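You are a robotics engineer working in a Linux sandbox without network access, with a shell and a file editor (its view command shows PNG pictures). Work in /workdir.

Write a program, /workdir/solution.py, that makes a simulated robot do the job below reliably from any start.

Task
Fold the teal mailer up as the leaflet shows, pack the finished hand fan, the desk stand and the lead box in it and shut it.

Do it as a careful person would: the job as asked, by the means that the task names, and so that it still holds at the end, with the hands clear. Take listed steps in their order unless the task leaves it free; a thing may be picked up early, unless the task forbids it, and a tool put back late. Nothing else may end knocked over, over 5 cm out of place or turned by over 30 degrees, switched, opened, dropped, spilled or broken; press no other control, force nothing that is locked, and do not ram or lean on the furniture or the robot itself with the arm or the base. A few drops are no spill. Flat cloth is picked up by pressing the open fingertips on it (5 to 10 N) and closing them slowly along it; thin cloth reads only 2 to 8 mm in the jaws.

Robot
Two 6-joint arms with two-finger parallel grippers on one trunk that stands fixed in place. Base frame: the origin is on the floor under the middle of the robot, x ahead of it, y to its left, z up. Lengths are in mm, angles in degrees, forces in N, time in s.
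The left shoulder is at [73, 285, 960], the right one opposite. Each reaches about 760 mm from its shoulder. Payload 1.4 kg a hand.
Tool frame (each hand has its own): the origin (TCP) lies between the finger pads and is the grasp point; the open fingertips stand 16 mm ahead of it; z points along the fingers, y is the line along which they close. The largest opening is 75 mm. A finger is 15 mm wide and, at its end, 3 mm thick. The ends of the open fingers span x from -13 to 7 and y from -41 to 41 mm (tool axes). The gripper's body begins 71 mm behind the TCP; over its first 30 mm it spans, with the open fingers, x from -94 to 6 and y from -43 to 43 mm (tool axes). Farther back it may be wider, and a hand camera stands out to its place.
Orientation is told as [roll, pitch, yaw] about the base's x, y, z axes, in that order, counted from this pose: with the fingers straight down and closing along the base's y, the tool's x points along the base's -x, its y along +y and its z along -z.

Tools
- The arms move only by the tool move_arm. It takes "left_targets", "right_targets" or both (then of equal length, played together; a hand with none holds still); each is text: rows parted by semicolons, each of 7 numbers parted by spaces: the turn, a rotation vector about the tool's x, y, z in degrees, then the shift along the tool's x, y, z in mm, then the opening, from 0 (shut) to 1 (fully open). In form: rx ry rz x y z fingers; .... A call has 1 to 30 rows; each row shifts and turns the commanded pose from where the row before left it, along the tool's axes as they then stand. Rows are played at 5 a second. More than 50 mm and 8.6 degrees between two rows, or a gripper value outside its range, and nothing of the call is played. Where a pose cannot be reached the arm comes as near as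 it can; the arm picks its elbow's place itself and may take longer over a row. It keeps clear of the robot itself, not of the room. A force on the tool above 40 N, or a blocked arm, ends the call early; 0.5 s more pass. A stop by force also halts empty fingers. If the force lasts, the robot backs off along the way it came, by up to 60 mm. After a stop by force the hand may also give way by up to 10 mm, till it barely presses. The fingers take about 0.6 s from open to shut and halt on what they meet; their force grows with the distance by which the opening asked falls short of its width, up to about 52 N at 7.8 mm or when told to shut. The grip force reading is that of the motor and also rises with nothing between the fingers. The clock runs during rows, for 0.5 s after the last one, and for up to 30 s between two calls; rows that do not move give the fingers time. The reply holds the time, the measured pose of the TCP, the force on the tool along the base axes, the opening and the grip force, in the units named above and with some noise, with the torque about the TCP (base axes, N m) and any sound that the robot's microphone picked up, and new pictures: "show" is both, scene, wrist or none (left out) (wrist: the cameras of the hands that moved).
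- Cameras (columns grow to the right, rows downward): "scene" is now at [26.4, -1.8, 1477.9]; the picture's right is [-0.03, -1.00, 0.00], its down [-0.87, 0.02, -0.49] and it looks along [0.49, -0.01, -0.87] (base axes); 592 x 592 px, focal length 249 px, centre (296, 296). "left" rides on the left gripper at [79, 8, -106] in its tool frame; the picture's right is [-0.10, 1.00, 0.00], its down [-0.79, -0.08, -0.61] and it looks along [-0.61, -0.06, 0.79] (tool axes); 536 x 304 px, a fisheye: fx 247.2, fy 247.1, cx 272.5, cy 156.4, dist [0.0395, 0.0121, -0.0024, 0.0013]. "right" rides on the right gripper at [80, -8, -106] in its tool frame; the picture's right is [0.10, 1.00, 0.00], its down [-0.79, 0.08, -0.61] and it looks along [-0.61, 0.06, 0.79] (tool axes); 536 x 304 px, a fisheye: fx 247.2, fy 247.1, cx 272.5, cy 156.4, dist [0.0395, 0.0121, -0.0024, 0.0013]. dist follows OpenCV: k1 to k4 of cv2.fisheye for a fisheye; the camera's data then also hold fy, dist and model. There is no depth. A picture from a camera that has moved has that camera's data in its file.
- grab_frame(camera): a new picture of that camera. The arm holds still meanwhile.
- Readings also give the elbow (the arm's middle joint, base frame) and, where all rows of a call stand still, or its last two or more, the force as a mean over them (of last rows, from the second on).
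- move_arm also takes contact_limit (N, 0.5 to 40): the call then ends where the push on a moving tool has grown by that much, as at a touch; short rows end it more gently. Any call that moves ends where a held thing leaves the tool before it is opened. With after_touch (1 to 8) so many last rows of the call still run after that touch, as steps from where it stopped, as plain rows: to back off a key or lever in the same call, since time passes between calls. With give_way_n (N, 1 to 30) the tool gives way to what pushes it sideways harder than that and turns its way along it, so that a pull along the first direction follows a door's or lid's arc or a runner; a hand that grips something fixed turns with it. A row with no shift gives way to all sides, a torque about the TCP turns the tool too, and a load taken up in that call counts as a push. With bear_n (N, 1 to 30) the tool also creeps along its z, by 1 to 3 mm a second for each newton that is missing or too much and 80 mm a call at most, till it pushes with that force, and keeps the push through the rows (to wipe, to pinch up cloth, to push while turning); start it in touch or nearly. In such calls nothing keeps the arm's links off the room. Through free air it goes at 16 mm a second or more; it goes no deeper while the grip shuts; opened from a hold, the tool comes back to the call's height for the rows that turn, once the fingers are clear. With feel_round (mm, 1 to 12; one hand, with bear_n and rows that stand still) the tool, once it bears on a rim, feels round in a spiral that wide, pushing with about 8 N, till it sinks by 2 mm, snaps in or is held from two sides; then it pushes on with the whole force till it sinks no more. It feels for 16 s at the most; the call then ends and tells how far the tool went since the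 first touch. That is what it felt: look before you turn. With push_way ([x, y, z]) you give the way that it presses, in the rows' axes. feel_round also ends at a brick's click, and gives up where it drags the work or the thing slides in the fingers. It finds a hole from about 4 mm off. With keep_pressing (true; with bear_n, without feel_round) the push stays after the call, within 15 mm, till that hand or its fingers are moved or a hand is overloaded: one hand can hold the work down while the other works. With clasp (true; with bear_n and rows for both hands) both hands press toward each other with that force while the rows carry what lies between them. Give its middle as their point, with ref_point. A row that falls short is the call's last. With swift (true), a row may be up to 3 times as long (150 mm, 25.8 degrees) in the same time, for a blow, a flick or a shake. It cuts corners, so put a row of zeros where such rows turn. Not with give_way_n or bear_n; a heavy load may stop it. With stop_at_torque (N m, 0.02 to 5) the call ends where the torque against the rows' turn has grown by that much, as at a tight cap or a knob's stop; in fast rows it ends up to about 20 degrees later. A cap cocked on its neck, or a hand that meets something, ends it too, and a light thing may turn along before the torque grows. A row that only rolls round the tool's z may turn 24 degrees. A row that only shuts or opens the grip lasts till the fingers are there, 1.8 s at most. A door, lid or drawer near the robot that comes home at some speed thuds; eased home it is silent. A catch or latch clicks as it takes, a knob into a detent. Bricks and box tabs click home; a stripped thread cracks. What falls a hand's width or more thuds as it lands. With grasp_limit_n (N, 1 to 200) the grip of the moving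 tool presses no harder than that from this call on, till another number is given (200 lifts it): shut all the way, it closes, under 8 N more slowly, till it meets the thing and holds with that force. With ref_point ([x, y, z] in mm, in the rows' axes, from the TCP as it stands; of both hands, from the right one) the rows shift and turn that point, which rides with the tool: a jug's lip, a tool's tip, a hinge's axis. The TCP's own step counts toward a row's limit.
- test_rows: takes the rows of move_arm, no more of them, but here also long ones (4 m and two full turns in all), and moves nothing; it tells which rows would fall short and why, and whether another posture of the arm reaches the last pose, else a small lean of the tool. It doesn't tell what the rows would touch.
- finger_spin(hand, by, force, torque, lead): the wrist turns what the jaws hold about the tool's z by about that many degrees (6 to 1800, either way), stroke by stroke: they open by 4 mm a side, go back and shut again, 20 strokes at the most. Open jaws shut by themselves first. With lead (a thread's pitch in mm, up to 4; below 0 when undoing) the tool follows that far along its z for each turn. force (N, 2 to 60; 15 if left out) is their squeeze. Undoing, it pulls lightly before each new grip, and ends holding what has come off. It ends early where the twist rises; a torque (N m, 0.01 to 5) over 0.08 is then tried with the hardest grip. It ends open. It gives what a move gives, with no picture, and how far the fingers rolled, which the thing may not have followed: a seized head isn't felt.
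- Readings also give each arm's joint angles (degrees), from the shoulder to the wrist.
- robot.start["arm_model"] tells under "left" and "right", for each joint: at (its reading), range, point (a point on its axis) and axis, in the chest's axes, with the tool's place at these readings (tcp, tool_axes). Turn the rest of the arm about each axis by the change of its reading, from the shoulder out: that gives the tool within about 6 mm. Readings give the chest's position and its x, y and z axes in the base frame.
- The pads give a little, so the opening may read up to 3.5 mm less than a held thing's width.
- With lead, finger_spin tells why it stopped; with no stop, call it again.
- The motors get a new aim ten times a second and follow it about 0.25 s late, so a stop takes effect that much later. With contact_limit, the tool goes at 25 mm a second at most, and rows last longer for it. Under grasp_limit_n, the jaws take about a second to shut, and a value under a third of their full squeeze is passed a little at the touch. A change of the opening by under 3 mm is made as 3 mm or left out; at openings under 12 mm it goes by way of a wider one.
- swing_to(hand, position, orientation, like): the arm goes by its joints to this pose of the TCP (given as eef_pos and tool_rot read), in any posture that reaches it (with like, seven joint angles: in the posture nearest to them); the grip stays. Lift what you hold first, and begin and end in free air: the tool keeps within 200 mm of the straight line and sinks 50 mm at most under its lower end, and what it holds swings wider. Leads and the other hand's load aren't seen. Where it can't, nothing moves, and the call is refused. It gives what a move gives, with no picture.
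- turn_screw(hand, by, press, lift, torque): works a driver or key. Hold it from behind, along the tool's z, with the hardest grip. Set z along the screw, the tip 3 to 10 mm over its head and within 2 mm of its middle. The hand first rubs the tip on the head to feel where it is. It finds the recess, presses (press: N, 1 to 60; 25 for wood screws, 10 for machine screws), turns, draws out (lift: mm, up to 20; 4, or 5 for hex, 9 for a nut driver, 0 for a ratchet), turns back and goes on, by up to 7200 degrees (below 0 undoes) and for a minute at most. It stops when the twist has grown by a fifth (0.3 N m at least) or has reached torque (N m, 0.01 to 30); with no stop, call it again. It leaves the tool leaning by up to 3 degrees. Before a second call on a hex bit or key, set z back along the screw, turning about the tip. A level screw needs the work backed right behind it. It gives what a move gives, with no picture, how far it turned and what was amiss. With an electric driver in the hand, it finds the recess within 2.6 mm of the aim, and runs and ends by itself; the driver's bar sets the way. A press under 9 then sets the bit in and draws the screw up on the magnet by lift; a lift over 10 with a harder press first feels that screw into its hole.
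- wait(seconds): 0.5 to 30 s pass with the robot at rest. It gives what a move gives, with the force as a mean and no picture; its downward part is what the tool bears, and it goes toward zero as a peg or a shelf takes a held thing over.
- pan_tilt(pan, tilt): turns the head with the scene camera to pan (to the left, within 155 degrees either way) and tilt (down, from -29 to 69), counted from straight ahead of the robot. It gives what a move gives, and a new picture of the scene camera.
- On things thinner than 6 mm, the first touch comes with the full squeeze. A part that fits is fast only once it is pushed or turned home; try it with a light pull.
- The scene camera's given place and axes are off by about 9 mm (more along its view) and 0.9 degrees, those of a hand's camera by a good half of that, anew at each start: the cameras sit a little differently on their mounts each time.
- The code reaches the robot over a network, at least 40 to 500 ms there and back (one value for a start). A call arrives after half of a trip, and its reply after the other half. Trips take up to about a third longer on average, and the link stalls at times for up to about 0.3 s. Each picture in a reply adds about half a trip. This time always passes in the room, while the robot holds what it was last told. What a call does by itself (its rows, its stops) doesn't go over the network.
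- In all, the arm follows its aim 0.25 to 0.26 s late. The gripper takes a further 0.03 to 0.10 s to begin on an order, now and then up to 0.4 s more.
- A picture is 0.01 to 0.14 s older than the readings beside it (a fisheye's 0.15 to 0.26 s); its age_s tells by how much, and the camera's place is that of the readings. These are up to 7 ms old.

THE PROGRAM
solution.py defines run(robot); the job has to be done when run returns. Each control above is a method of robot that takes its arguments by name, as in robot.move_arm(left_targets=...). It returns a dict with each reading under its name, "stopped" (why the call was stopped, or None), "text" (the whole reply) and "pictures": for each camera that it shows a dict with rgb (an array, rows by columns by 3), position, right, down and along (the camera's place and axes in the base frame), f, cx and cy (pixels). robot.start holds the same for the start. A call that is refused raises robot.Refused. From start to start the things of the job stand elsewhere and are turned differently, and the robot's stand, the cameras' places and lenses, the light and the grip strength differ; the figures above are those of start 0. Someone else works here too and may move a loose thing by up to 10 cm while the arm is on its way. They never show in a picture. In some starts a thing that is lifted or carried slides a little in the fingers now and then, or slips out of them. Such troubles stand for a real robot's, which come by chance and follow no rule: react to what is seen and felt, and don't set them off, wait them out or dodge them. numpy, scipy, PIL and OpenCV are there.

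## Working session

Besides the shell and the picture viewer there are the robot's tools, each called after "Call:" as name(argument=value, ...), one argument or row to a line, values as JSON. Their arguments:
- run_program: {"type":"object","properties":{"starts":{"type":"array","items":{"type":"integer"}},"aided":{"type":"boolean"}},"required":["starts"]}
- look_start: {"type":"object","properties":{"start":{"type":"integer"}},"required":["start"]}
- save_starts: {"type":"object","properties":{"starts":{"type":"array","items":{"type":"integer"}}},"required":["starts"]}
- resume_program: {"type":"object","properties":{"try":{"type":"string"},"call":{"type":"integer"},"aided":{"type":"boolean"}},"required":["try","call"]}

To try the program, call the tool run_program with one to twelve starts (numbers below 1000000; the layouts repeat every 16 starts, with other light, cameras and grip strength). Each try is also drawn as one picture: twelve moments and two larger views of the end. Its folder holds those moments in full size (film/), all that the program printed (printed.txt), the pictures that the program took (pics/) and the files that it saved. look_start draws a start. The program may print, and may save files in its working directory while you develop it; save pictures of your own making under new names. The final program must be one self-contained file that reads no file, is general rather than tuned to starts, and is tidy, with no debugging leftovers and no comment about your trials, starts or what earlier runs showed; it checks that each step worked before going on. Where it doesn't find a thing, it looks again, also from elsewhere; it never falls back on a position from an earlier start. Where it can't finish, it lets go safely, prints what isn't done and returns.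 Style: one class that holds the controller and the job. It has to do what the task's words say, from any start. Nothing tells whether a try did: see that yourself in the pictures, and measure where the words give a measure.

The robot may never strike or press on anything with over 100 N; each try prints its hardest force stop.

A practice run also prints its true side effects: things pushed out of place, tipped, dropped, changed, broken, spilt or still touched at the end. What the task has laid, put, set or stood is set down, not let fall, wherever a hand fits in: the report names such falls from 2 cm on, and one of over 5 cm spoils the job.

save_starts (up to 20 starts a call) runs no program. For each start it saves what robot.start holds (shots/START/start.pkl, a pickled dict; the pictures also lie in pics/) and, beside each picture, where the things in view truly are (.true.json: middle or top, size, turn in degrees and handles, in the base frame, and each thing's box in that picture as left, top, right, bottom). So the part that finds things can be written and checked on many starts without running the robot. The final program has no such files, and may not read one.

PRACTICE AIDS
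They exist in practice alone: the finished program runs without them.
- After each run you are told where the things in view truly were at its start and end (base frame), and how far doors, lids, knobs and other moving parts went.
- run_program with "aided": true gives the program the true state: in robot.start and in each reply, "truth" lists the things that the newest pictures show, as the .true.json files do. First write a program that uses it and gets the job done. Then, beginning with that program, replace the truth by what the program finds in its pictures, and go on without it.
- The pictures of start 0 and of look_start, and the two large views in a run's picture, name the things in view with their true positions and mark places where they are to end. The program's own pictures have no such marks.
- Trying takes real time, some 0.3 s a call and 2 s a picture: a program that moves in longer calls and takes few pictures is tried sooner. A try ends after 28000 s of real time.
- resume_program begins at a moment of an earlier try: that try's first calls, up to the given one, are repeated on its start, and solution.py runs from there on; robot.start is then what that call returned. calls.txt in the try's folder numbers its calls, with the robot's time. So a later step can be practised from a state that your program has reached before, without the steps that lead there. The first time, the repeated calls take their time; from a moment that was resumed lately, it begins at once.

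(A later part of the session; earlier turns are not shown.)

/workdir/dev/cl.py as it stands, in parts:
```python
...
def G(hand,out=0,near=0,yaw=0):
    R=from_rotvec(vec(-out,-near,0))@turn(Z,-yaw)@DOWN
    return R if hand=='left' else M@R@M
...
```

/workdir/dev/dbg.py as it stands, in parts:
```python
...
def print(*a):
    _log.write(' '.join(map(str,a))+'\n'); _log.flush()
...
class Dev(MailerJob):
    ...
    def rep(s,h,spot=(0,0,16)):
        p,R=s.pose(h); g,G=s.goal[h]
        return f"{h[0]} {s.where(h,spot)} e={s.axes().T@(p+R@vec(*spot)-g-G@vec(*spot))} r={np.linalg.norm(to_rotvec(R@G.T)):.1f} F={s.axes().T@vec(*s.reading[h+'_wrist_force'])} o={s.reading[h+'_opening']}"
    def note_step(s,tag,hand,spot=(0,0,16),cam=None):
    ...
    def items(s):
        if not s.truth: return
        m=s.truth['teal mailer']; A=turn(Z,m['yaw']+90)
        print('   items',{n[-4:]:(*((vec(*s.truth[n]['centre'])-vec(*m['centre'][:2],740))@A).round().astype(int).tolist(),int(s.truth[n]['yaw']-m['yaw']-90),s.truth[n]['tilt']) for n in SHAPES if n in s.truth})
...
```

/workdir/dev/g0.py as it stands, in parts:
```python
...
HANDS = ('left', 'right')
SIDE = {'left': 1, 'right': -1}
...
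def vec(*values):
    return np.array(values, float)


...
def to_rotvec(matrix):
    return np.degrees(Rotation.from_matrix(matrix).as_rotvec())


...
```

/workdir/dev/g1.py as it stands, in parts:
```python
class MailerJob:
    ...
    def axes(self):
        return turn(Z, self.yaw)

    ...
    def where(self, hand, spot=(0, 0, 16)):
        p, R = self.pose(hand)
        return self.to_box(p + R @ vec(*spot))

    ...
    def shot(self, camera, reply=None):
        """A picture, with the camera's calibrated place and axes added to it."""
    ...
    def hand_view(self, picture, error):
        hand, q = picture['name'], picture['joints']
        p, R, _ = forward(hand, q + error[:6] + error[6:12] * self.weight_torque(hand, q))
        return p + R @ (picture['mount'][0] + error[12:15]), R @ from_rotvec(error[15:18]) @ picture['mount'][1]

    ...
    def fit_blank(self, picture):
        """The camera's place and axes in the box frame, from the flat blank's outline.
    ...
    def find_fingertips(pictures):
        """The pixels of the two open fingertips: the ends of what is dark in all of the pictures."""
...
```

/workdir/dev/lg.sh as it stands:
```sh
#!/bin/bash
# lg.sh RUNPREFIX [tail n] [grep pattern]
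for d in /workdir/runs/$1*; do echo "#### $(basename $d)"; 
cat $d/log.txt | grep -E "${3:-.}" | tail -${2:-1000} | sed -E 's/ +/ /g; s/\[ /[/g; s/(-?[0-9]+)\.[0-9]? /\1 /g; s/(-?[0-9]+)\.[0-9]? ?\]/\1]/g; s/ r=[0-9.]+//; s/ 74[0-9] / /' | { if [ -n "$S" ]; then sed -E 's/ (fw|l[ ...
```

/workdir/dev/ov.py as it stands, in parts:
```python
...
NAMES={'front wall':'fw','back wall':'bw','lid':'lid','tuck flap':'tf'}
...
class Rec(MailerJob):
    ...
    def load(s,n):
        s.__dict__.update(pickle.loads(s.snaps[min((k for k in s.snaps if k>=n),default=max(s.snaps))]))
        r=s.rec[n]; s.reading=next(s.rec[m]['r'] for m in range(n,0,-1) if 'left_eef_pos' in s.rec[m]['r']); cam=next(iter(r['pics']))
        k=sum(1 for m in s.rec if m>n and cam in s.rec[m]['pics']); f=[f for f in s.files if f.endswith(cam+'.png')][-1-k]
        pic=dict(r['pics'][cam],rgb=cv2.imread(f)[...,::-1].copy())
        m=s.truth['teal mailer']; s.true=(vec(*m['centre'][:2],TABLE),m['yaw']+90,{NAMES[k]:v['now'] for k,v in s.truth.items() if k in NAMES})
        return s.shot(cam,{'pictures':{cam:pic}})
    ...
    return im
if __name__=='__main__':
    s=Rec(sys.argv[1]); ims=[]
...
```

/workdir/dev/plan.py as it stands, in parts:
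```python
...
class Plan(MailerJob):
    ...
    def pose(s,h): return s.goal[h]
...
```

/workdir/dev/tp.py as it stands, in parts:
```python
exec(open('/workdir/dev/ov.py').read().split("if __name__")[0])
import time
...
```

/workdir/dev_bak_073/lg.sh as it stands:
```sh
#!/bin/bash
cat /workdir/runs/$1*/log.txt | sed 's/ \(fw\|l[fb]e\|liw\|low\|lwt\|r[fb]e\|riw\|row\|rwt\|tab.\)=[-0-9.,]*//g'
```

Call:
run_program(
  starts=[2,3,10,12],
  aided=true,
)

```text
start 2: the program ran to its end; ended at 273 s after 139 calls; force stops 0; side effects: fan box left dust is still touched; fan box right side is still touched; picture: runs/075_start2/film.png
truly, at the start (base frame, mm): teal mailer middle [329.0, -9.0, 741.0], turned -69.0 degrees; finished hand fan middle [342.0, 334.0, 762.0], turned -59.0 degrees; teal mailer inside top [333.0, -7.0, 743.0], turned -69.0 degrees; desk stand middle [599.0, -308.0, 753.0], turned -109.0 degrees; lead box middle [393.0, -351.0, 751.0], turned -92.0 degrees; teal mailer left outer wall middle [277.0, 128.0, 741.0], turned to 0.0 degrees (shut 90.0, open 0.0); teal mailer left front ear middle [191.0, 87.0, 741.0], turned to -0.0 degrees (shut 90.0, open 0.0); teal mailer left wall top middle [264.0, 161.0, 741.0], turned to 0.0 degrees (shut 90.0, open 0.0); teal mailer front wall middle [240.0, -43.0, 741.0], turned to 0.0 degrees (shut 90.0, open 0.0); teal mailer left inner wall middle [251.0, 194.0, 741.0], turned to 0.0 degrees (shut 90.0, open 0.0); teal mailer right front ear middle [290.0, -172.0, 741.0], turned to -0.0 degrees (shut 90.0, open 0.0); teal mailer left back ear middle [369.0, 155.0, 741.0], turned to 0.0 degrees (shut 90.0, open 0.0); teal mailer back wall middle [420.0, 26.0, 741.0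], turned to -0.0 degrees (shut 90.0, open 0.0); teal mailer right outer wall middle [382.0, -145.0, 741.0], turned to 0.0 degrees (shut 90.0, open 0.0); teal mailer right wall top middle [395.0, -178.0, 741.0], turned to 0.0 degrees (shut 90.0, open 0.0); teal mailer right inner wall middle [408.0, -211.0, 741.0], turned to 0.0 degrees (shut 90.0, open 0.0)
truly, at the end (base frame, mm): teal mailer middle [393.0, -50.0, 742.0], turned -94.0 degrees; finished hand fan middle [511.0, 338.0, 762.0], turned 105.0 degrees; teal mailer inside top [397.0, -50.0, 743.0], turned -94.0 degrees; desk stand middle [599.0, -308.0, 753.0], turned -109.0 degrees; lead box middle [503.0, -300.0, 751.0], turned 179.0 degrees; teal mailer right wall top middle [382.0, -232.0, 741.0], turned to 1.1 degrees (shut 90.0, open 0.0); teal mailer left lid wing middle [459.0, 72.0, 870.0], turned to -0.0 degrees (shut 90.0, open 0.0); teal mailer right outer wall middle [384.0, -196.0, 741.0], turned to -0.1 degrees (shut 90.0, open 0.0); teal mailer right inner wall middle [380.0, -267.0, 742.0], turned to -0.0 degrees (shut 90.0, open 0.0); teal mailer right back ear middle [455.0, -192.0, 773.0], turned to -13.6 degrees (shut 90.0, open 0.0); teal mailer right front ear middle [289.0, -183.0, 742.0], turned to 1.1 degrees (shut 90.0, open 0.0); teal mailer left back ear middle [473.0, 83.0, 773.0], turned to -13.6 degrees (shut 90.0, open 0.0); teal mailer lid middle [451.0, -54.0, 869.0], turned to 5.7 degrees (shut 90.0, open 0.0); teal mailer right lid wing middle [443.0, -180.0, 870.0], turned to 0.2 degrees (shut 90.0, open 0.0); teal mailer tuck flap middle [443.0, -53.0, 960.0], turned to -1.0 degrees (shut 90.0, open 0.0); teal mailer left outer wall middle [402.0, 96.0, 741.0],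 turned to 0.0 degrees (shut 90.0, open 0.0)
truly, parts that move: teal mailer left outer wall turns from 90 (shut) to 0 (open) degrees: 0 at the start, -0.2 to 0.1 on the way, 0 at the end; teal mailer left front ear turns from 90 (shut) to 0 (open) degrees: -0 at the start, -0 to 0.1 on the way, 0.1 at the end; teal mailer left wall top turns from 90 (shut) to 0 (open) degrees: 0 at the start, 0 to 1 on the way, 0.7 at the end; teal mailer front wall turns from 90 (shut) to 0 (open) degrees: 0 at the start, 0 to 0.1 on the way, 0.1 at the end; teal mailer left inner wall turns from 90 (shut) to 0 (open) degrees: 0 at the start, 0 to 0 on the way, -0 at the end; teal mailer right front ear turns from 90 (shut) to 0 (open) degrees: -0 at the start, -0 to 2.5 on the way, 1.1 at the end; teal mailer left back ear turns from 90 (shut) to 0 (open) degrees: 0 at the start, -30.3 to 0.1 on the way, -13.6 at the end; teal mailer back wall turns from 90 (shut) to 0 (open) degrees: -0 at the start, -0 to 67.5 on the way, 67.5 at the end

start 3: the program ran to its end; ended at 158 s after 100 calls; force stops 0; side effects: fan box lid is still touched; picture: runs/075_start3/film.png
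truly, at the start (base frame, mm): teal mailer middle [350.0, 96.0, 741.0], turned -118.0 degrees; finished hand fan middle [426.0, 397.0, 762.0], turned -12.0 degrees; teal mailer inside top [353.0, 94.0, 743.0], turned -118.0 degrees; desk stand middle [368.0, -256.0, 753.0], turned 163.0 degrees; lead box middle [623.0, -174.0, 751.0], turned 146.0 degrees; teal mailer right back ear middle [369.0, -71.0, 741.0], turned to 0.0 degrees (shut 90.0, open 0.0); teal mailer right wall top middle [265.0, -65.0, 741.0], turned to 0.0 degrees (shut 90.0, open 0.0); teal mailer right outer wall middle [282.0, -33.0, 741.0], turned to 0.0 degrees (shut 90.0, open 0.0); teal mailer right inner wall middle [249.0, -96.0, 741.0], turned to 0.0 degrees (shut 90.0, open 0.0); teal mailer left outer wall middle [418.0, 225.0, 741.0], turned to 0.0 degrees (shut 90.0, open 0.0); teal mailer left front ear middle [330.0, 263.0, 741.0], turned to -0.0 degrees (shut 90.0, open 0.0); teal mailer front wall middle [265.0, 141.0, 741.0], turned to 0.0 degrees (shut 90.0, open 0.0); teal mailer left wall top middle [435.0, 257.0, 741.0], turned to 0.0 degrees (shut 90.0, open 0.0); teal mailer right lid wing middle [461.0, -106.0, 741.0], turned to 0.0 degrees (shut 90.0, open 0.0); teal mailer left back ear middle [499.0, 174.0, 741.0], turned to 0.0 degrees (shut 90.0, open 0.0); teal mailer back wall middle [435.0, 51.0, 741.0], turned to -0.0 degrees (shut 90.0, open 0.0)
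truly, at the end (base frame, mm): teal mailer middle [378.0, 55.0, 742.0], turned -92.0 degrees; finished hand fan middle [535.0, 399.0, 762.0], turned 107.0 degrees; teal mailer inside top [382.0, 55.0, 743.0], turned -92.0 degrees; lead box middle [623.0, -174.0, 751.0], turned 146.0 degrees; teal mailer left lid wing middle [574.0, 175.0, 743.0], turned to 2.9 degrees (shut 90.0, open 0.0); teal mailer right lid wing middle [566.0, -77.0, 742.0], turned to 0.3 degrees (shut 90.0, open 0.0); teal mailer lid middle [569.0, 49.0, 741.0], turned to 0.0 degrees (shut 90.0, open 0.0); teal mailer right back ear middle [468.0, -86.0, 742.0], turned to 0.1 degrees (shut 90.0, open 0.0); teal mailer left back ear middle [477.0, 191.0, 742.0], turned to 0.0 degrees (shut 90.0, open 0.0); teal mailer back wall middle [474.0, 52.0, 741.0], turned to -0.0 degrees (shut 90.0, open 0.0); teal mailer tuck flap middle [660.0, 46.0, 742.0], turned to 0.1 degrees (shut 90.0, open 0.0); teal mailer right outer wall middle [373.0, -91.0, 742.0], turned to 0.0 degrees (shut 90.0, open 0.0); teal mailer left outer wall middle [383.0, 201.0, 742.0], turned to -0.0 degrees (shut 90.0, open 0.0); teal mailer right wall top middle [372.0, -126.0, 742.0], turned to 0.5 degrees (shut 90.0, open 0.0); teal mailer left wall top middle [384.0, 237.0, 742.0], turned to 0.3 degrees (shut 90.0, open 0.0); teal mailer left inner wall middle [385.0, 272.0, 742.0], turned to -0.0 degrees (shut 90.0, open 0.0)
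truly, parts that move: teal mailer right back ear turns from 90 (shut) to 0 (open) degrees: 0 at the start, 0 to 0.1 on the way, 0.1 at the end; teal mailer right wall top turns from 90 (shut) to 0 (open) degrees: 0 at the start, 0 to 0.5 on the way, 0.5 at the end; teal mailer right outer wall turns from 90 (shut) to 0 (open) degrees: 0 at the start, 0 to 0 on the way, 0 at the end; teal mailer right inner wall turns from 90 (shut) to 0 (open) degrees: 0 at the start, 0 to 0 on the way, -0 at the end; teal mailer left outer wall turns from 90 (shut) to 0 (open) degrees: 0 at the start, 0 to 0 on the way, -0 at the end; teal mailer left front ear turns from 90 (shut) to 0 (open) degrees: -0 at the start, -0 to -0 on the way, 0 at the end; teal mailer front wall turns from 90 (shut) to 0 (open) degrees: 0 at the start, 0 to 0.1 on the way, 0.1 at the end; teal mailer left wall top turns from 90 (shut) to 0 (open) degrees: 0 at the start, 0 to 0.3 on the way, 0.3 at the end

start 10: the program ran to its end; ended at 185 s after 118 calls; force stops 0; side effects: fan box left dust is still touched; fan box right side is still touched; picture: runs/075_start10/film.png
truly, at the start (base frame, mm): teal mailer middle [395.0, 107.0, 741.0], turned -100.0 degrees; finished hand fan middle [456.0, 464.0, 762.0], turned -155.0 degrees; teal mailer inside top [399.0, 107.0, 743.0], turned -100.0 degrees; desk stand middle [418.0, -201.0, 753.0], turned -65.0 degrees; lead box middle [625.0, -131.0, 751.0], turned 55.0 degrees; teal mailer left front ear middle [324.0, 260.0, 741.0], turned to -0.0 degrees (shut 90.0, open 0.0); teal mailer right front ear middle [277.0, -13.0, 741.0], turned to -0.0 degrees (shut 90.0, open 0.0); teal mailer left outer wall middle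 [419.0, 251.0, 741.0], turned to 0.0 degrees (shut 90.0, open 0.0); teal mailer front wall middle [300.0, 123.0, 741.0], turned to 0.0 degrees (shut 90.0, open 0.0); teal mailer right wall top middle [364.0, -72.0, 741.0], turned to 0.0 degrees (shut 90.0, open 0.0); teal mailer right inner wall middle [358.0, -107.0, 741.0], turned to 0.0 degrees (shut 90.0, open 0.0); teal mailer right outer wall middle [370.0, -37.0, 741.0], turned to 0.0 degrees (shut 90.0, open 0.0); teal mailer left wall top middle [425.0, 286.0, 741.0], turned to 0.0 degrees (shut 90.0, open 0.0); teal mailer left inner wall middle [431.0, 321.0, 741.0], turned to 0.0 degrees (shut 90.0, open 0.0); teal mailer left back ear middle [512.0, 228.0, 741.0], turned to 0.0 degrees (shut 90.0, open 0.0); teal mailer right back ear middle [465.0, -45.0, 741.0], turned to 0.0 degrees (shut 90.0, open 0.0)
truly, at the end (base frame, mm): teal mailer middle [377.0, 107.0, 742.0], turned -89.0 degrees; finished hand fan middle [513.0, 455.0, 762.0], turned 105.0 degrees; teal mailer inside top [381.0, 107.0, 744.0], turned -89.0 degrees; desk stand middle [512.0, -251.0, 753.0], turned -180.0 degrees; lead box middle [625.0, -131.0, 751.0], turned 55.0 degrees; teal mailer right wall top middle [379.0, -75.0, 741.0], turned to 1.7 degrees (shut 90.0, open 0.0); teal mailer left lid wing middle [482.0, 233.0, 861.0], turned to 4.9 degrees (shut 90.0, open 0.0); teal mailer right outer wall middle [378.0, -39.0, 741.0], turned to 0.4 degrees (shut 90.0, open 0.0); teal mailer right inner wall middle [379.0, -111.0, 742.0], turned to -0.0 degrees (shut 90.0, open 0.0); teal mailer right back ear middle [459.0, -31.0, 768.0], turned to 1.2 degrees (shut 90.0, open 0.0); teal mailer right front ear middle [283.0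, -33.0, 742.0], turned to 1.2 degrees (shut 90.0, open 0.0); teal mailer left back ear middle [456.0, 246.0, 770.0], turned to 0.0 degrees (shut 90.0, open 0.0); teal mailer lid middle [485.0, 107.0, 859.0], turned to 24.7 degrees (shut 90.0, open 0.0); teal mailer right lid wing middle [487.0, -19.0, 859.0], turned to 0.1 degrees (shut 90.0, open 0.0); teal mailer tuck flap middle [498.0, 106.0, 949.0], turned to 0.1 degrees (shut 90.0, open 0.0); teal mailer left outer wall middle [375.0, 253.0, 744.0], turned to 0.0 degrees (shut 90.0, open 0.0)
truly, parts that move: teal mailer left front ear turns from 90 (shut) to 0 (open) degrees: -0 at the start, -0 to -0 on the way, 0 at the end; teal mailer right front ear turns from 90 (shut) to 0 (open) degrees: -0 at the start, -0 to 2.5 on the way, 1.2 at the end; teal mailer left outer wall turns from 90 (shut) to 0 (open) degrees: 0 at the start, 0 to 0 on the way, 0 at the end; teal mailer front wall turns from 90 (shut) to 0 (open) degrees: 0 at the start, 0 to 0.1 on the way, 0 at the end; teal mailer right wall top turns from 90 (shut) to 0 (open) degrees: 0 at the start, 0 to 2.1 on the way, 1.7 at the end; teal mailer right inner wall turns from 90 (shut) to 0 (open) degrees: 0 at the start, 0 to 0 on the way, -0 at the end; teal mailer right outer wall turns from 90 (shut) to 0 (open) degrees: 0 at the start, -0.1 to 2.6 on the way, 0.4 at the end; teal mailer left wall top turns from 90 (shut) to 0 (open) degrees: 0 at the start, 0 to 0.3 on the way, 0.2 at the end

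start 12: the program ran to its end; ended at 150 s after 87 calls; force stops 0; side effects: fan box lid is still touched; picture: runs/075_start12/film.png
truly, at the start (base frame, mm): teal mailer middle [390.0, -35.0, 741.0], turned -60.0 degrees; finished hand fan middle [712.0, 297.0, 762.0], turned 38.0 degrees; teal mailer inside top [394.0, -33.0, 743.0], turned -60.0 degrees; desk stand middle [319.0, -350.0, 753.0], turned 114.0 degrees; lead box middle [567.0, -337.0, 751.0], turned -130.0 degrees; teal mailer left outer wall middle [317.0, 91.0, 741.0], turned to 0.0 degrees (shut 90.0, open 0.0); teal mailer left wall top middle [299.0, 122.0, 741.0], turned to 0.0 degrees (shut 90.0, open 0.0); teal mailer right front ear middle [378.0, -203.0, 741.0], turned to -0.0 degrees (shut 90.0, open 0.0); teal mailer left inner wall middle [281.0, 152.0, 741.0], turned to 0.0 degrees (shut 90.0, open 0.0); teal mailer left back ear middle [403.0, 132.0, 741.0], turned to 0.0 degrees (shut 90.0, open 0.0); teal mailer left front ear middle [238.0, 37.0, 741.0], turned to -0.0 degrees (shut 90.0, open 0.0); teal mailer front wall middle [307.0, -84.0, 741.0], turned to 0.0 degrees (shut 90.0, open 0.0); teal mailer right outer wall middle [464.0, -161.0, 741.0], turned to 0.0 degrees (shut 90.0, open 0.0); teal mailer right wall top middle [482.0, -192.0, 741.0], turned to 0.0 degrees (shut 90.0, open 0.0); teal mailer back wall middle [474.0, 13.0, 741.0], turned to -0.0 degrees (shut 90.0, open 0.0); teal mailer right inner wall middle [500.0, -223.0, 741.0], turned to 0.0 degrees (shut 90.0, open 0.0)
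truly, at the end (base frame, mm): teal mailer middle [389.0, -49.0, 742.0], turned -89.0 degrees; finished hand fan middle [712.0, 297.0, 762.0], turned 38.0 degrees; teal mailer inside top [393.0, -49.0, 743.0], turned -89.0 degrees; desk stand middle [621.0, -391.0, 753.0], turned -123.0 degrees; lead box middle [567.0, -337.0, 751.0], turned -130.0 degrees; teal mailer left lid wing middle [579.0, 81.0, 742.0], turned to 0.1 degrees (shut 90.0, open 0.0); teal mailer right lid wing middle [584.0, -171.0, 742.0], turned to 0.2 degrees (shut 90.0, open 0.0); teal mailer lid middle [581.0, -45.0, 741.0], turned to 0.0 degrees (shut 90.0, open 0.0); teal mailer right back ear middle [487.0, -185.0, 742.0], turned to 0.1 degrees (shut 90.0, open 0.0); teal mailer back wall middle [486.0, -47.0, 741.0], turned to -0.0 degrees (shut 90.0, open 0.0); teal mailer tuck flap middle [672.0, -43.0, 742.0], turned to 0.1 degrees (shut 90.0, open 0.0); teal mailer left back ear middle [482.0, 92.0, 742.0], turned to 0.1 degrees (shut 90.0, open 0.0); teal mailer right outer wall middle [392.0, -195.0, 742.0], turned to 0.0 degrees (shut 90.0, open 0.0); teal mailer right wall top middle [393.0, -230.0, 742.0], turned to 0.2 degrees (shut 90.0, open 0.0); teal mailer left outer wall middle [387.0, 97.0, 742.0], turned to -0.0 degrees (shut 90.0, open 0.0); teal mailer left wall top middle [386.0, 133.0, 742.0], turned to 0.5 degrees (shut 90.0, open 0.0)
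truly, parts that move: teal mailer left outer wall turns from 90 (shut) to 0 (open) degrees: 0 at the start, 0 to 0 on the way, -0 at the end; teal mailer left wall top turns from 90 (shut) to 0 (open) degrees: 0 at the start, 0 to 0.5 on the way, 0.5 at the end; teal mailer right front ear turns from 90 (shut) to 0 (open) degrees: -0 at the start, -0 to -0 on the way, 0 at the end; teal mailer left inner wall turns from 90 (shut) to 0 (open) degrees: 0 at the start, 0 to 0 on the way, -0 at the end; teal mailer left back ear turns from 90 (shut) to 0 (open) degrees: 0 at the start, 0 to 0.1 on the way, 0.1 at the end; teal mailer left front ear turns from 90 (shut) to 0 (open) degrees: -0 at the start, -0 to 0.1 on the way, 0.1 at the end; teal mailer front wall turns from 90 (shut) to 0 (open) degrees: 0 at the start, 0 to 0.1 on the way, 0.1 at the end; teal mailer right outer wall turns from 90 (shut) to 0 (open) degrees: 0 at the start, 0 to 0 on the way, 0 at the end
```

```bash
cd /workdir; dev/lg.sh 075 40 'MARK|EXC|#'
```

```text
#### 075_start10
== MARK surveyed call 24 t 37.2
== MARK cleared call 58 t 92.1
== MARK prepare call 78 t 118.0
EXC Failed('the left hand cannot reach [481 232 880]') ['run:1602', 'exp:1609', 'fold_walls:1484', 'raise_back_wall:840', 'overbend_back_wall:826', 'go:655', 'move:400', 'aim:409', 'joints_f
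== MARK end call 118 t 185.1
#### 075_start12
== MARK surveyed call 22 t 36.6
== MARK cleared call 44 t 83.8
== MARK prepare call 64 t 112.1
EXC Failed('the wing was missed') ['run:1602', 'exp:1609', 'fold_walls:1484', 'raise_back_wall:834', 'take_wing:780']
== MARK end call 87 t 149.9
#### 075_start2
== MARK surveyed call 22 t 40.6
== MARK cleared call 52 t 101.6
== MARK prepare call 62 t 120.2
== MARK back wall call 139 t 272.3
EXC RuntimeError('back wall: back wall 67.5') ['run:1602', 'exp:1609', 'fold_walls:1485', 'mark:1549']
== MARK end call 139 t 272.3
#### 075_start3
== MARK surveyed call 24 t 37.6
== MARK cleared call 57 t 90.1
== MARK prepare call 77 t 119.9
EXC Failed('the wing was missed') ['run:1602', 'exp:1609', 'fold_walls:1484', 'raise_back_wall:834', 'take_wing:780']
== MARK end call 100 t 158.1
```

```bash
cd /workdir; for n in 3 12 10 2; do echo "## $n"; S=1 W=175 dev/lg.sh 075_start$n | awk '/calibrated|tie/{print} /MARK prepare/{f=1} f{print}' | grep -v "MARK\|carried"; done
```

```text
## 3
calibrated 10 1.28 3 [337 93 ] -28.282958442652316
tie [-12 -2 0 ] -0.2829584426523155
[89 141s] edge 28: l [204 134 30] e=[-1 -16 4 ] F=[-0 1 -1] o=74 | box 378 55 -2 0 lwing=3 
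[92 145s] left: l [206 160 13] e=[0 -8 -0] F=[-0 -0 1 ] o=74 | box 378 55 -2 0 lwing=3 
[98 154s] edge 48: l [207 129 46] e=[1 -8 6] F=[-0 0 -0] o=30 | box 378 55 -2 0 lwing=3 
EXC Failed('the wing was missed') ['run:1602', 'exp:1609', 'fold_walls:1484', 'raise_back_wall:834', 'take_wing:780']
## 12
calibrated 9 1.13 3.19 [387 -24 ] 31.855985477724715
tie [-2 10 0 ] 1.8559854777247153
[76 133s] edge 28: l [200 107 36] e=[-5 -43 10] F=[-0 0 -1] o=75 | box 389 -49 1 0 
[79 137s] left: l [204 163 9] e=[-2 -5 -4] F=[5 -2 -1 ] o=75 | box 389 -49 1 0 
[85 146s] edge 48: l [206 131 46] e=[0 -5 6] F=[-1 1 -1] o=30 | box 389 -49 1 0 
EXC Failed('the wing was missed') ['run:1602', 'exp:1609', 'fold_walls:1484', 'raise_back_wall:834', 'take_wing:780']
## 10
calibrated 10 1.87 5.53 [399 104 ] -10.672591235444079
tie [4 -3 0 ] -0.6725912354440737
[90 138s] edge 28: l [204 128 28] e=[-1 -23 2] F=[-0 -0 -1] o=74 | box 385 105 -2 0 lwing=3 
[93 142s] left: l [205 163 11 ] e=[-0 -5 -3] F=[-1 -0 0] o=74 | box 385 105 -2 0 lwing=2 
[99 152s] edge 48: l [206 145 37] e=[0 7 -2] F=[0 1 -2] o=29 | box 385 105 -2 0 lwing=36 
[102 157s] pinch: l [211 120 29] e=[5 5 6] F=[-5 1 5] o=2 | box 386 106 -3 0 lwing=54 
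[109 168s] holder: r [2 -167 4] e=[-2 -1 1] F=[-3 -5 21] o=0 | box 387 103 -3 0 lwing=55 
[112 175s] bw 60: l [125 126 133] e=[2 4 1] F=[0 1 0] o=2 | box 378 106 750 0 4 lwing=31 l=16 
[116 182s] regrip: l [168 125 86] e=[10 15 -5] F=[4 5 2] o=2 | box 384 107 -2 0 bw=22 lwing=33 l=22 
[118 185s] bw 79: l [91 130 127] e=[3 10 -5] F=[3 5 2] o=2 | box 377 107 1 0 lwing=5 l=24 
EXC Failed('the left hand cannot reach [481 232 880]') ['run:1602', 'exp:1609', 'fold_walls:1484', 'raise_back_wall:840', 'overbend_back_wall:826', 'go:655', 'move:400', 'aim:
## 2
calibrated 9 0.65 1.95 [336 -5 ] 21.29994983481295
tie [7 4 0 ] 0.29994983481294923
[74 144s] edge 28: l [202 149 28] e=[-3 -1 2 ] F=[0 4 -0] o=75 | box 336 -45 3 0 lwing=29 
[77 149s] left: l [206 165 14] e=[0 -2 0] F=[3 -1 0] o=75 | box 336 -45 3 0 lwing=13 
[83 160s] edge 48: l [201 140 36] e=[-4 2 -3] F=[-0 1 -2] o=30 | box 336 -45 3 0 lwing=45 
[86 165s] pinch: l [211 119 26] e=[6 4 4] F=[-2 5 4] o=2 | box 337 -43 2 0 lwing=57 
[93 178s] holder: r [2 -168 4] e=[-1 -2 1] F=[-3 -5 20] o=0 | box 338 -51 2 0 lwing=57 
[96 186s] bw 60: l [127 125 131] e=[4 3 0] F=[2 0 0] o=2 | box 329 -48 5 3 bw=40 lwing=33 l=18 
[100 193s] regrip: l [164 117 89] e=[7 8 -2] F=[-2 1 0] o=2 | box 341 -47 1 2 bw=25 lwing=34 l=15 
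 locate[105] d= [1 -1] -0 q 0.92 0.03 back=35+2 left_wing=18+2
[106 206s] half up: l [134 171 137 ] e=[-2 -0 -3] F=[0 -0 -0] o=37 | box 339 -46 2 0 lwing=18 l=6 
 locate[115] d= [1 -0] -0 q 0.89 0.03 
[116 225s] slid: l [-12 198 111] e=[-1 -1 1] F=[-0 -0 -0] o=0 | box 376 -48 0 0 lwing=18 
 locate[122] d= [2 -0] -0 q 0.86 0.03 back=35+0
[127 248s] wing again: l [172 116 95] e=[5 -1 9] F=[3 0 0] o=2 | box 376 -47 0 0 bw=34 lwing=30 l=5 
[129 252s] bw 79: l [94 120 144 ] e=[6 -0 11 ] F=[5 0 5] o=2 | box 375 -47 0 0 lwing=5 l=14 
[131 255s] bw 110: l [22 120 141] e=[2 -0 13] F=[-1 4 13] o=2 | box 375 -47 0 0 lwing=-5 l=19 
[133 258s] bw 135: l [-42 120 98] e=[-14 0 0] F=[-4 11 12] o=2 | box 380 -48 -1 0 lwing=-8 l=2 
[135 261s] bw 160: l [-65 120 63] e=[-9 0 4] F=[-3 13 20] o=3 | box 380 -48 -1 0 lwing=-11 
[137 268s] held: l [-68 120 58] e=[-12 0 0] F=[-3 10 15] o=3 | box 380 -48 -1 0 lwing=-12 
[139 272s] back: l [77 114 149] e=[12 -5 14] F=[-2 -1 4] o=2 | box 393 -50 -4 0 l=6 
EXC RuntimeError('back wall: back wall 67.5') ['run:1602', 'exp:1609', 'fold_walls:1485', 'mark:1549']
```

```bash
cd /workdir; cat > dev/rr.py <<'E'
# rr.py RUN a b [hand] [tip|outer] : per call fingertip in box frame, error to goal, ff, force reading, box truth
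exec(open('/workdir/dev/ov.py').read().split("if __name__")[0])
s=Rec(sys.argv[1]); a,b=int(sys.argv[2]),int(sys.argv[3]); hands=sys.argv[4].split(',')
s.__dict__.update(pickle.loads(s.snaps[min(k for k in s.snaps if k>=a)]))
I=lambda v:' '.join(f'{x:.0f}' for x in v)
for n in range(a,b+1):
    r=s.rec.get(n)
    if not r or 'left_eef_pos' not in r['r']: continue
    s.reading=r['r']; s.origin,s.yaw=r['box']; out=f"{n} {r['r']['t']:.0f}"
    for h in hands:
        spot=vec(0,r['r'][h+'_opening']/2*SIDE[h]*(len(sys.argv)>5),16); p,R=s.pose(h); g,G=r['goal'][h]; A=s.axes().T
        out+=f" {h[0]}[{' '.join(f'{x:.1f}' for x in s.where(h,spot))}] e[{I(A@(p+R@spot-g-G@spot))}] ff[{I(A@r['push'][h])}] F[{I(A@vec(*r['r'][h+'_wrist_force']))}] o{r['r'][h+'_opening']:.0f}"
    T={t['name'].replace('teal mailer ',''):t for t in r['r'].get('truth') or []}
    m=T.get('teal mailer')
    if m: out+=f" | {I(m['centre'][:2])} {m['yaw']+90:.0f} "+' '.join(f"{NAMES[k]}={v['now']:.0f}" for k,v in T.items() if k in NAMES and abs(v['now'])>1.5 and (len(sys.argv)<7 or NAMES[k] in sys.argv[6].split(',')))
    print(out)
E
python3 dev/rr.py 075_start3 81 88 left,right o; python3 dev/rr.py 075_start12 71 75 left,right o;  python3 dev/rr.py 075_start10 85 89 left,right o; python3 dev/rr.py 075_start2 69 73 left,right o; cat dev/plan.py | head -50
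```

```text
81 126 l[-23.8 195.6 110.8] e[-3 -3 1] ff[0 0 0] F[-0 -0 -1] o0 r[185.9 -72.5 -1.4] e[-4 -3 -4] ff[0 0 -4] F[-1 -1 8] o0 | 378 55 -2 
82 128 l[-23.8 195.6 111.3] e[-3 -3 1] ff[0 0 0] F[-0 -0 -2] o0 r[185.1 -72.9 -4.1] e[-5 -3 -7] ff[0 0 -11] F[-1 -2 18] o0 | 378 55 -2 
83 131 l[195.6 171.1 70.3] e[-1 1 0] ff[0 0 0] F[-4 1 -0] o75 r[185.1 -72.8 -4.2] e[-5 -3 -7] ff[0 0 -11] F[-1 -2 16] o0 | 378 55 -2 
84 132 l[206.2 165.5 24.9] e[0 -0 -3] ff[0 0 0] F[-4 1 1] o75 r[185.1 -72.8 -4.2] e[-5 -3 -7] ff[0 0 -11] F[-0 -1 17] o0 | 378 55 -2 
85 133 l[204.9 165.5 7.8] e[-1 -0 -3] ff[0 0 0] F[-0 1 1] o75 r[184.9 -72.8 -4.2] e[-5 -3 -7] ff[0 0 -11] F[-3 -2 16] o0 | 378 55 -2 
86 135 l[205.0 165.6 3.5] e[-1 -0 3] ff[0 0 -2] F[0 1 8] o75 r[185.0 -72.7 -4.2] e[-5 -3 -7] ff[0 0 -11] F[-2 -1 15] o0 | 378 55 -2 
87 137 l[205.8 151.9 4.0] e[-0 -6 4] ff[0 -8 -1] F[-4 7 5] o75 r[185.0 -72.8 -4.3] e[-5 -3 -7] ff[0 0 -11] F[-2 -2 17] o0 | 378 55 -2 
88 141 l[204.4 134.5 30.4] e[-2 -17 4] ff[0 -6 2] F[-1 2 -2] o75 r[184.9 -72.8 -4.2] e[-5 -3 -7] ff[0 0 -11] F[-1 -1 16] o0 | 378 55 -2 llw=3
71 124 l[202.7 167.4 23.9] e[-3 1 -4] ff[0 0 0] F[-4 2 -0] o75 r[188.1 -70.9 5.6] e[-2 -1 3] ff[0 0 -11] F[-3 -1 18] o0 | 389 -49 1 
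72 125 l[204.6 166.6 6.7] e[-1 1 -4] ff[0 0 0] F[0 -1 1] o75 r[188.1 -70.9 5.6] e[-2 -1 3] ff[0 0 -11] F[-2 -2 19] o0 | 389 -49 1 
73 127 l[201.3 168.0 -8.1] e[-5 2 -8] ff[0 0 -2] F[-4 1 4] o75 r[188.1 -70.9 5.6] e[-2 -1 3] ff[0 0 -11] F[-2 -2 18] o0 | 389 -49 1 
74 129 l[199.5 155.5 -3.7] e[-6 -3 -4] ff[-0 -8 -1] F[-4 8 -0] o75 r[188.1 -71.0 5.6] e[-2 -1 3] ff[0 0 -11] F[-2 -2 20] o0 | 389 -49 1 llw=2
75 133 l[200.4 107.8 36.6] e[-6 -44 10] ff[-0 -6 2] F[-0 1 -2] o75 r[188.2 -70.9 5.6] e[-2 -1 3] ff[0 0 -11] F[-4 -2 20] o0 | 389 -49 1 
85 130 l[203.0 168.2 23.6] e[-3 2 -4] ff[0 0 0] F[-5 0 0] o75 r[183.9 -73.0 -7.8] e[-6 -3 -11] ff[0 0 -11] F[-3 -2 16] o0 | 385 105 -2 
86 131 l[204.1 168.3 9.7] e[-2 2 -1] ff[0 0 0] F[-0 1 1] o75 r[183.9 -73.0 -7.8] e[-6 -3 -11] ff[0 0 -11] F[-2 -1 16] o0 | 385 105 -2 
87 132 l[205.5 168.5 5.5] e[-0 3 5] ff[0 0 -2] F[-4 1 6] o75 r[184.0 -73.0 -7.8] e[-6 -3 -11] ff[0 0 -11] F[-1 -1 15] o0 | 385 105 -2 
88 134 l[205.8 153.4 5.8] e[-0 -5 6] ff[-0 -8 -1] F[-4 6 6] o75 r[184.0 -73.1 -7.9] e[-6 -3 -11] ff[0 0 -11] F[-2 -2 15] o0 | 385 105 -2 
89 138 l[204.8 128.2 28.6] e[-1 -23 2] ff[-0 -6 2] F[-1 -0 -2] o75 r[183.9 -73.0 -7.8] e[-6 -3 -11] ff[0 0 -11] F[-1 -0 15] o0 | 385 105 -2 llw=3
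69 134 l[204.2 166.4 23.4] e[-2 0 -5] ff[0 0 0] F[-3 1 0] o75 r[187.8 -70.7 5.4] e[-2 -1 2] ff[0 0 -11] F[-4 -2 19] o0 | 336 -45 3 
70 136 l[204.6 165.8 8.4] e[-1 -0 -3] ff[0 0 0] F[-0 1 -0] o75 r[187.8 -70.7 5.4] e[-2 -1 2] ff[0 0 -11] F[-3 -2 20] o0 | 336 -45 3 
71 137 l[204.3 166.8 0.6] e[-2 1 1] ff[0 0 -2] F[-2 -0 6] o75 r[187.9 -70.7 5.4] e[-2 -1 2] ff[0 0 -11] F[-2 -1 19] o0 | 336 -45 3 
72 140 l[201.6 155.4 1.3] e[-4 -3 1] ff[-0 -8 -1] F[-5 10 2] o75 r[187.9 -70.8 5.3] e[-2 -1 2] ff[0 0 -11] F[-2 -1 20] o0 | 336 -45 3 
73 144 l[202.8 149.6 28.4] e[-3 -2 2] ff[-0 -6 2] F[0 5 -0] o75 r[187.9 -70.8 5.4] e[-2 -1 2] ff[0 0 -11] F[-3 -3 19] o0 | 336 -45 3 llw=27
exec(open('/workdir/dev/cl.py').read())
class Plan(MailerJob):
    "checks the waypoints of the stages offline"
    def __init__(s,box=(350,0,0)):
        s.origin,s.yaw,s.box=vec(box[0],box[1],TABLE),box[2],box
        s.goal={h:(vec(240,430*SIDE[h],960),DOWN) for h in HANDS}; s.opening={h:1 for h in HANDS}; s.a={}; s.skip=('base',); s.worst={}; s.verbose=0; s.poses=[]; s.held=None
        s.angle=s.a
    def call(s,*a,**k): return {'stopped':None}
    def settle(s,*a,**k): pass
    def mark(s,t): pass
    def locate(s): pass
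    def pinch(s,h,p): s.go(h,p); return True
    def debug(s,*a): print(*a)
    def pose(s,h): return s.goal[h]
    def move(s,left=None,right=None,**k):
        W={h:w for h,w in (('left',left),('right',right)) if w}
        for i in range(max(map(len,W.values()))):
            old=dict(s.goal)
            for h,w in W.items():
                p=(*w[min(i,len(w)-1)],None,None,None,None)[:4]
                s.goal[h]=tuple(o if n is None else n for o,n in zip(s.goal[h],p)); s.opening[h]=s.opening[h] if p[2] is None else p[2]
            n=int(max(np.linalg.norm(s.goal[h][0]-old[h][0]) for h in W)/40)+1
            for t in np.linspace(0,1,n+1)[1:]:
                P={h:(old[h][0]+t*(s.goal[h][0]-old[h][0]),old[h][1]@from_rotvec(t*to_rotvec(old[h][1].T@s.goal[h][1])),s.opening[h]) for h in HANDS}
                s.check(P,W)
            s.poses.append((dict(s.a),P))
        return {'stopped':None}
    def check(s,P,W):
        def up(k,v):
            if k not in s.worst or v[0]<s.worst[k][0]: s.worst[k]=v
        up('arms',arms(P['left'],P['right']))
        for h in W:
            p,R,g=P[h]; w=p-166.3*R[:,2]-44*R[:,0]; at=tuple(int(v) for v in s.to_box(p+16*R[:,2]))
            up('slack',(round(slack(h,p,R)),h[0],at)); up('deck',(*deck(h,P[h]),h[0]))
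            c=clear(h,P[h],s.a,s.skip,s.box); up('box',(*c[:3],h[0],at)); up('low',(c[3],h[0]))
    def note_step(s,tag,hand=None,spot=None,cam=None):
        if s.worst: print(f'{tag:12s}',str(s.worst).replace('np.float64','').replace('np.str_','').replace("'",'').replace('(','').replace(')',''))
        s.worst={}
        if hasattr(s,'hook'): s.hook(tag)
```

```bash
cd /workdir; cat > dev/cal.py <<'E'
# cal.py RUN... : extract calibration sights from runs -> dev/sights/<run>.pkl
exec(open('/workdir/dev/ov.py').read().split("if __name__")[0])
os.makedirs('/workdir/dev/sights',exist_ok=True)
for d in sorted(sum((glob.glob(f'/workdir/runs/{a}*') for a in sys.argv[1:]),[])):
    run=os.path.basename(d); s=Rec(run); first=min(s.snaps); s.__dict__.update(pickle.loads(s.snaps[first])); s.table_colour={}
    err,head=s.error,s.head; out=[]; used={}
    m=s.truth['teal mailer']
    for n,r in s.rec.items():
        if 'left_eef_pos' in r['r']: s.reading=r['r']
        for cam,meta in r['pics'].items():
            fs=[f for f in s.files if f.endswith(cam+'.png') and not os.path.basename(f).startswith('000')]; k=used[cam]=used.get(cam,-1)+1
            if n>first or k>=len(fs): continue
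            pic=s.shot(cam,{'pictures':{cam:dict(meta,rgb=cv2.imread(fs[k])[...,::-1].copy())}})
            fit=s.fit_blank(pic)
            out.append(dict(n=n,fit=fit,pic={k:v for k,v in pic.items() if k not in('rgb','teal','bright','blue')},rgb=pic['rgb'],reading=s.reading,file=fs[k]))
    tips={h:s.find_fingertips([dict(o['pic'],rgb=o['rgb']) for o in out if o['pic']['name']==h]) for h in HANDS}
    for o in out: del o['rgb']
    pickle.dump(dict(sights=out,tips=tips,truth=(m['centre'],m['yaw']+90),origin=s.origin,yaw=s.yaw,error=err),open(f'/workdir/dev/sights/{run}.pkl','wb'))
    print(run,''.join(o['pic']['name'][0].upper() if o['fit'] else o['pic']['name'][0] for o in out))
    if os.environ.get('V'):
      for o in out:
        if o['fit'] and o['pic']['name']!='scene':
            p,V=s.hand_view(o['pic'],err[o['pic']['name']]); A=s.axes(); f=o['fit']; sd=np.sqrt(np.diag(np.linalg.inv(f[2])))
            print('  ',o['pic']['name'][0],o['pic']['joints'].round(),'miss',(p-s.origin)@A-f[0],to_rotvec(A.T@V@f[1].T),'sd',sd)
      for h in HANDS: print('   err',h,err[h].round(1))
E
python3 dev/cal.py 074; V=1 python3 dev/cal.py 075_start10 075_start12; head -c 1500 dev/fitk3.py
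```

```text
074_start1 SLLLLRRRS
074_start10 SLLLLLRRRRS
074_start12 SLLLLRRRRS
074_start2 SLLLLRRRRS
074_start3 SLLLLLRRRRS
074_start6 SLLLLLRRRRRS
075_start10 SLLLLLRRRRS
   l [ 7. 33. 95. 52. 89. -3.] miss [ 2.2 -3.1 -2.6] [ 0.5 -0.6  0.4] sd [0.4 0.6 0.6 0.1 0.1 0.1]
   l [  2.  38.  95.  47.  61. -43.] miss [ 1.3  1.1 -2.5] [-0.1 -0.3 -0.4] sd [0.5 0.4 0.4 0.1 0.1 0.1]
   l [ 19.  22. 115.  19.  98. -68.] miss [ 0.8  1.1 -0.1] [ 0.7 -0.1 -0.6] sd [0.5 0.4 0.4 0.1 0.1 0.1]
   l [ 37.  51.  65.  69. 112. -14.] miss [-4.3 -1.5  4.9] [0.6 1.2 1.2] sd [0.7 1.1 0.4 0.1 0.1 0.1]
   l [-12.  57.  70.  73.  60. -21.] miss [ 0.7 -2.2 -0.5] [-0.  -0.2  0.3] sd [0.3 0.3 0.6 0.1 0.1 0.1]
   r [39. 40. 81. 59. 89. 28.] miss [ 0.2 -0.3  1.8] [-0.3  0.7 -0.5] sd [0.9 0.6 0.7 0.1 0.2 0.1]
   r [ 31.  38.  95.  30.  65. -10.] miss [-0.   0.6 -1.5] [ 0.2 -0.2  0.6] sd [0.4 0.4 0.4 0.1 0.1 0.1]
   r [ 47.  37.  92.  34. 108. -41.] miss [ 0.4 -0.3  2.1] [-0.3 -0.5  0.2] sd [0.5 0.5 0.4 0.1 0.1 0.1]
   r [ 18.  41. 101.  38.  54.  15.] miss [-0.6  2.6 -2.1] [ 0.2 -0.1 -0.6] sd [0.6 0.2 0.6 0.1 0.2 0.1]
   err left [ 0.4 -1.   2.3 -2.8 -1.1 -4.1  0.  -0.  -0.6  1.9  1.5  0.   2.   0.8  0.9  0.3 -0.6 -0. ]
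   err right [-2.1 -3.1  0.2  0.4 -2.1  0.5  0.   0.7  0.2  1.9  2.2  0.   4.7 -5.  -7.2  0.2  0.2  0.1]
075_start12 SLLLLRRRRS
   l [ 37.  24. 107.  48.  90.  27.] miss [-1.8 -1.1  0.6] [0.  0.2 0.3] sd [0.6 0.6 0.6 0.1 0.1 0.1]
   l [ 26.  24. 117.  24.  64. -16.] miss [ 0.5  1.8 -1.9] [-0.2  0.1 -0.5] sd [0.3 0.3 0.4 0.1 0.1 0.1]
   l [ 44.  18. 121.  22. 107. -44.] miss [-0.4 -0.4  1.7] [ 0.1 -0.7 -0.3] sd [0.5 0.4 0.6 0.1 0.1 0.1]
   l [ 12.  28. 124.  31.  54.   8.] miss [ 0.5 -1.1 -0.2] [0.1 0.4 0.7] sd [1.  0.3 0.6 0.1 0.3 0.1]
   r [18. 47. 71. 63. 90.  8.] miss [-0.3 -0.5  0.1] [ 0.2  0.3 -0.2] sd [0.6 0.7 0.8 0.1 0.2 0.1]
   r [ 15.  45.  83.  44.  62. -28.] miss [ 0.2 -0.2 -0.8] [ 0.2 -0.3  0.3] sd [1.  1.1 1.  0.1 0.1 0.2]
   r [ 32.  37.  92.  30. 103. -55.] miss [ 0.2 -0.3  1.4] [-0.4  0.   0.2] sd [0.7 1.  1.1 0.2 0.1 0.1]
   r [ 1. 67. 50. 75. 55. -6.] miss [ 1.4  0.8 -0.4] [-0.1  0.1 -0.4] sd [0.3 0.3 0.6 0.1 0.1 0.1]
   err left [-1.  -1.5 -1.3  3.6  2.2 -0.9  0.   0.5  0.4  1.4  2.2  0.  -1.2 -5.4  4.9 -0.   0.  -0. ]
   err right [ 1.6 -0.5 -0.2 -1.5 -0.2 -0.7  0.  -0.   0.3  1.1  1.4  0.   0.3 -2.9 -1.6 -0.1  0.  -0.2]
exec(open('/workdir/dev/sim.py').read())
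from scipy.optimize import least_squares
def load(pat):
  rows=[]
  for f in sorted(glob.glob(pat)):
    last={}
    for c in pickle.load(open(f,'rb'))['rec']:
        r=c['r']
        if 'left_eef_pos' not in r or 'heading' not in c: continue
        for h in HANDS:
            p,R,_=rpose(r,h); q=inverse(h,p,R); qc=inverse(h,*c['cmd'][h])
            if q is None or qc is None: continue
            if c['control']=='move_arm' and not r.get('stopped') and h+'_targets' in c['args'] and h in last:
                J=forward(h,q)[2]; tau=-J.T@np.r_[r[h+'_wrist_force'],r[h+'_moment']]
                rows.append(np.r_[qc-q,tau,MailerJob.weight_torque(h,q),c['heading'][h],q-last[h][0],qc-last[h][1],SIDE[h]])
            last[h]=q,qc
  return np.array(rows)
np.set_printoptions(precision=2)
for pat in ('runs/0[23]*_start0/rec.pkl','runs/0[12]*_start4/rec.pkl','runs/0[012]*_start15/rec.pkl'):
  A=load(pat); print(pat,len(A))
  if not len(A): continue
  for j in range(6):
    d,t,w,hd,dq,dc=(A[:,6*k+j] for k in range(6))
    M={'hd':lambda x:x[0]*np.radians(d-(x[1]+x[2]*abs(w))*hd-x[3]*w),
       'dq':lambda x:x[0]*np.radians(d-(x[1]+x[2]*abs(w))*np.tanh(dq/.2)-x[3]*w),
       'dz':lambda x:x[0]*np.radians(d-x[3]*w-np.clip(d-x[3]*w,-(x[1]+x[2]*abs(w)),x[1]+x[2]*abs(w))),
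       'mix':lambda x:x[0]*np.radians(d-x[3]*w-np.clip(d-x[3]*w,-(x[1]+x[2]*abs(w)),x[1]+x[2]*abs(w))-x[4]*hd)}
    out=''
    for k,m in M.items():
        s=least_squares(lam
```

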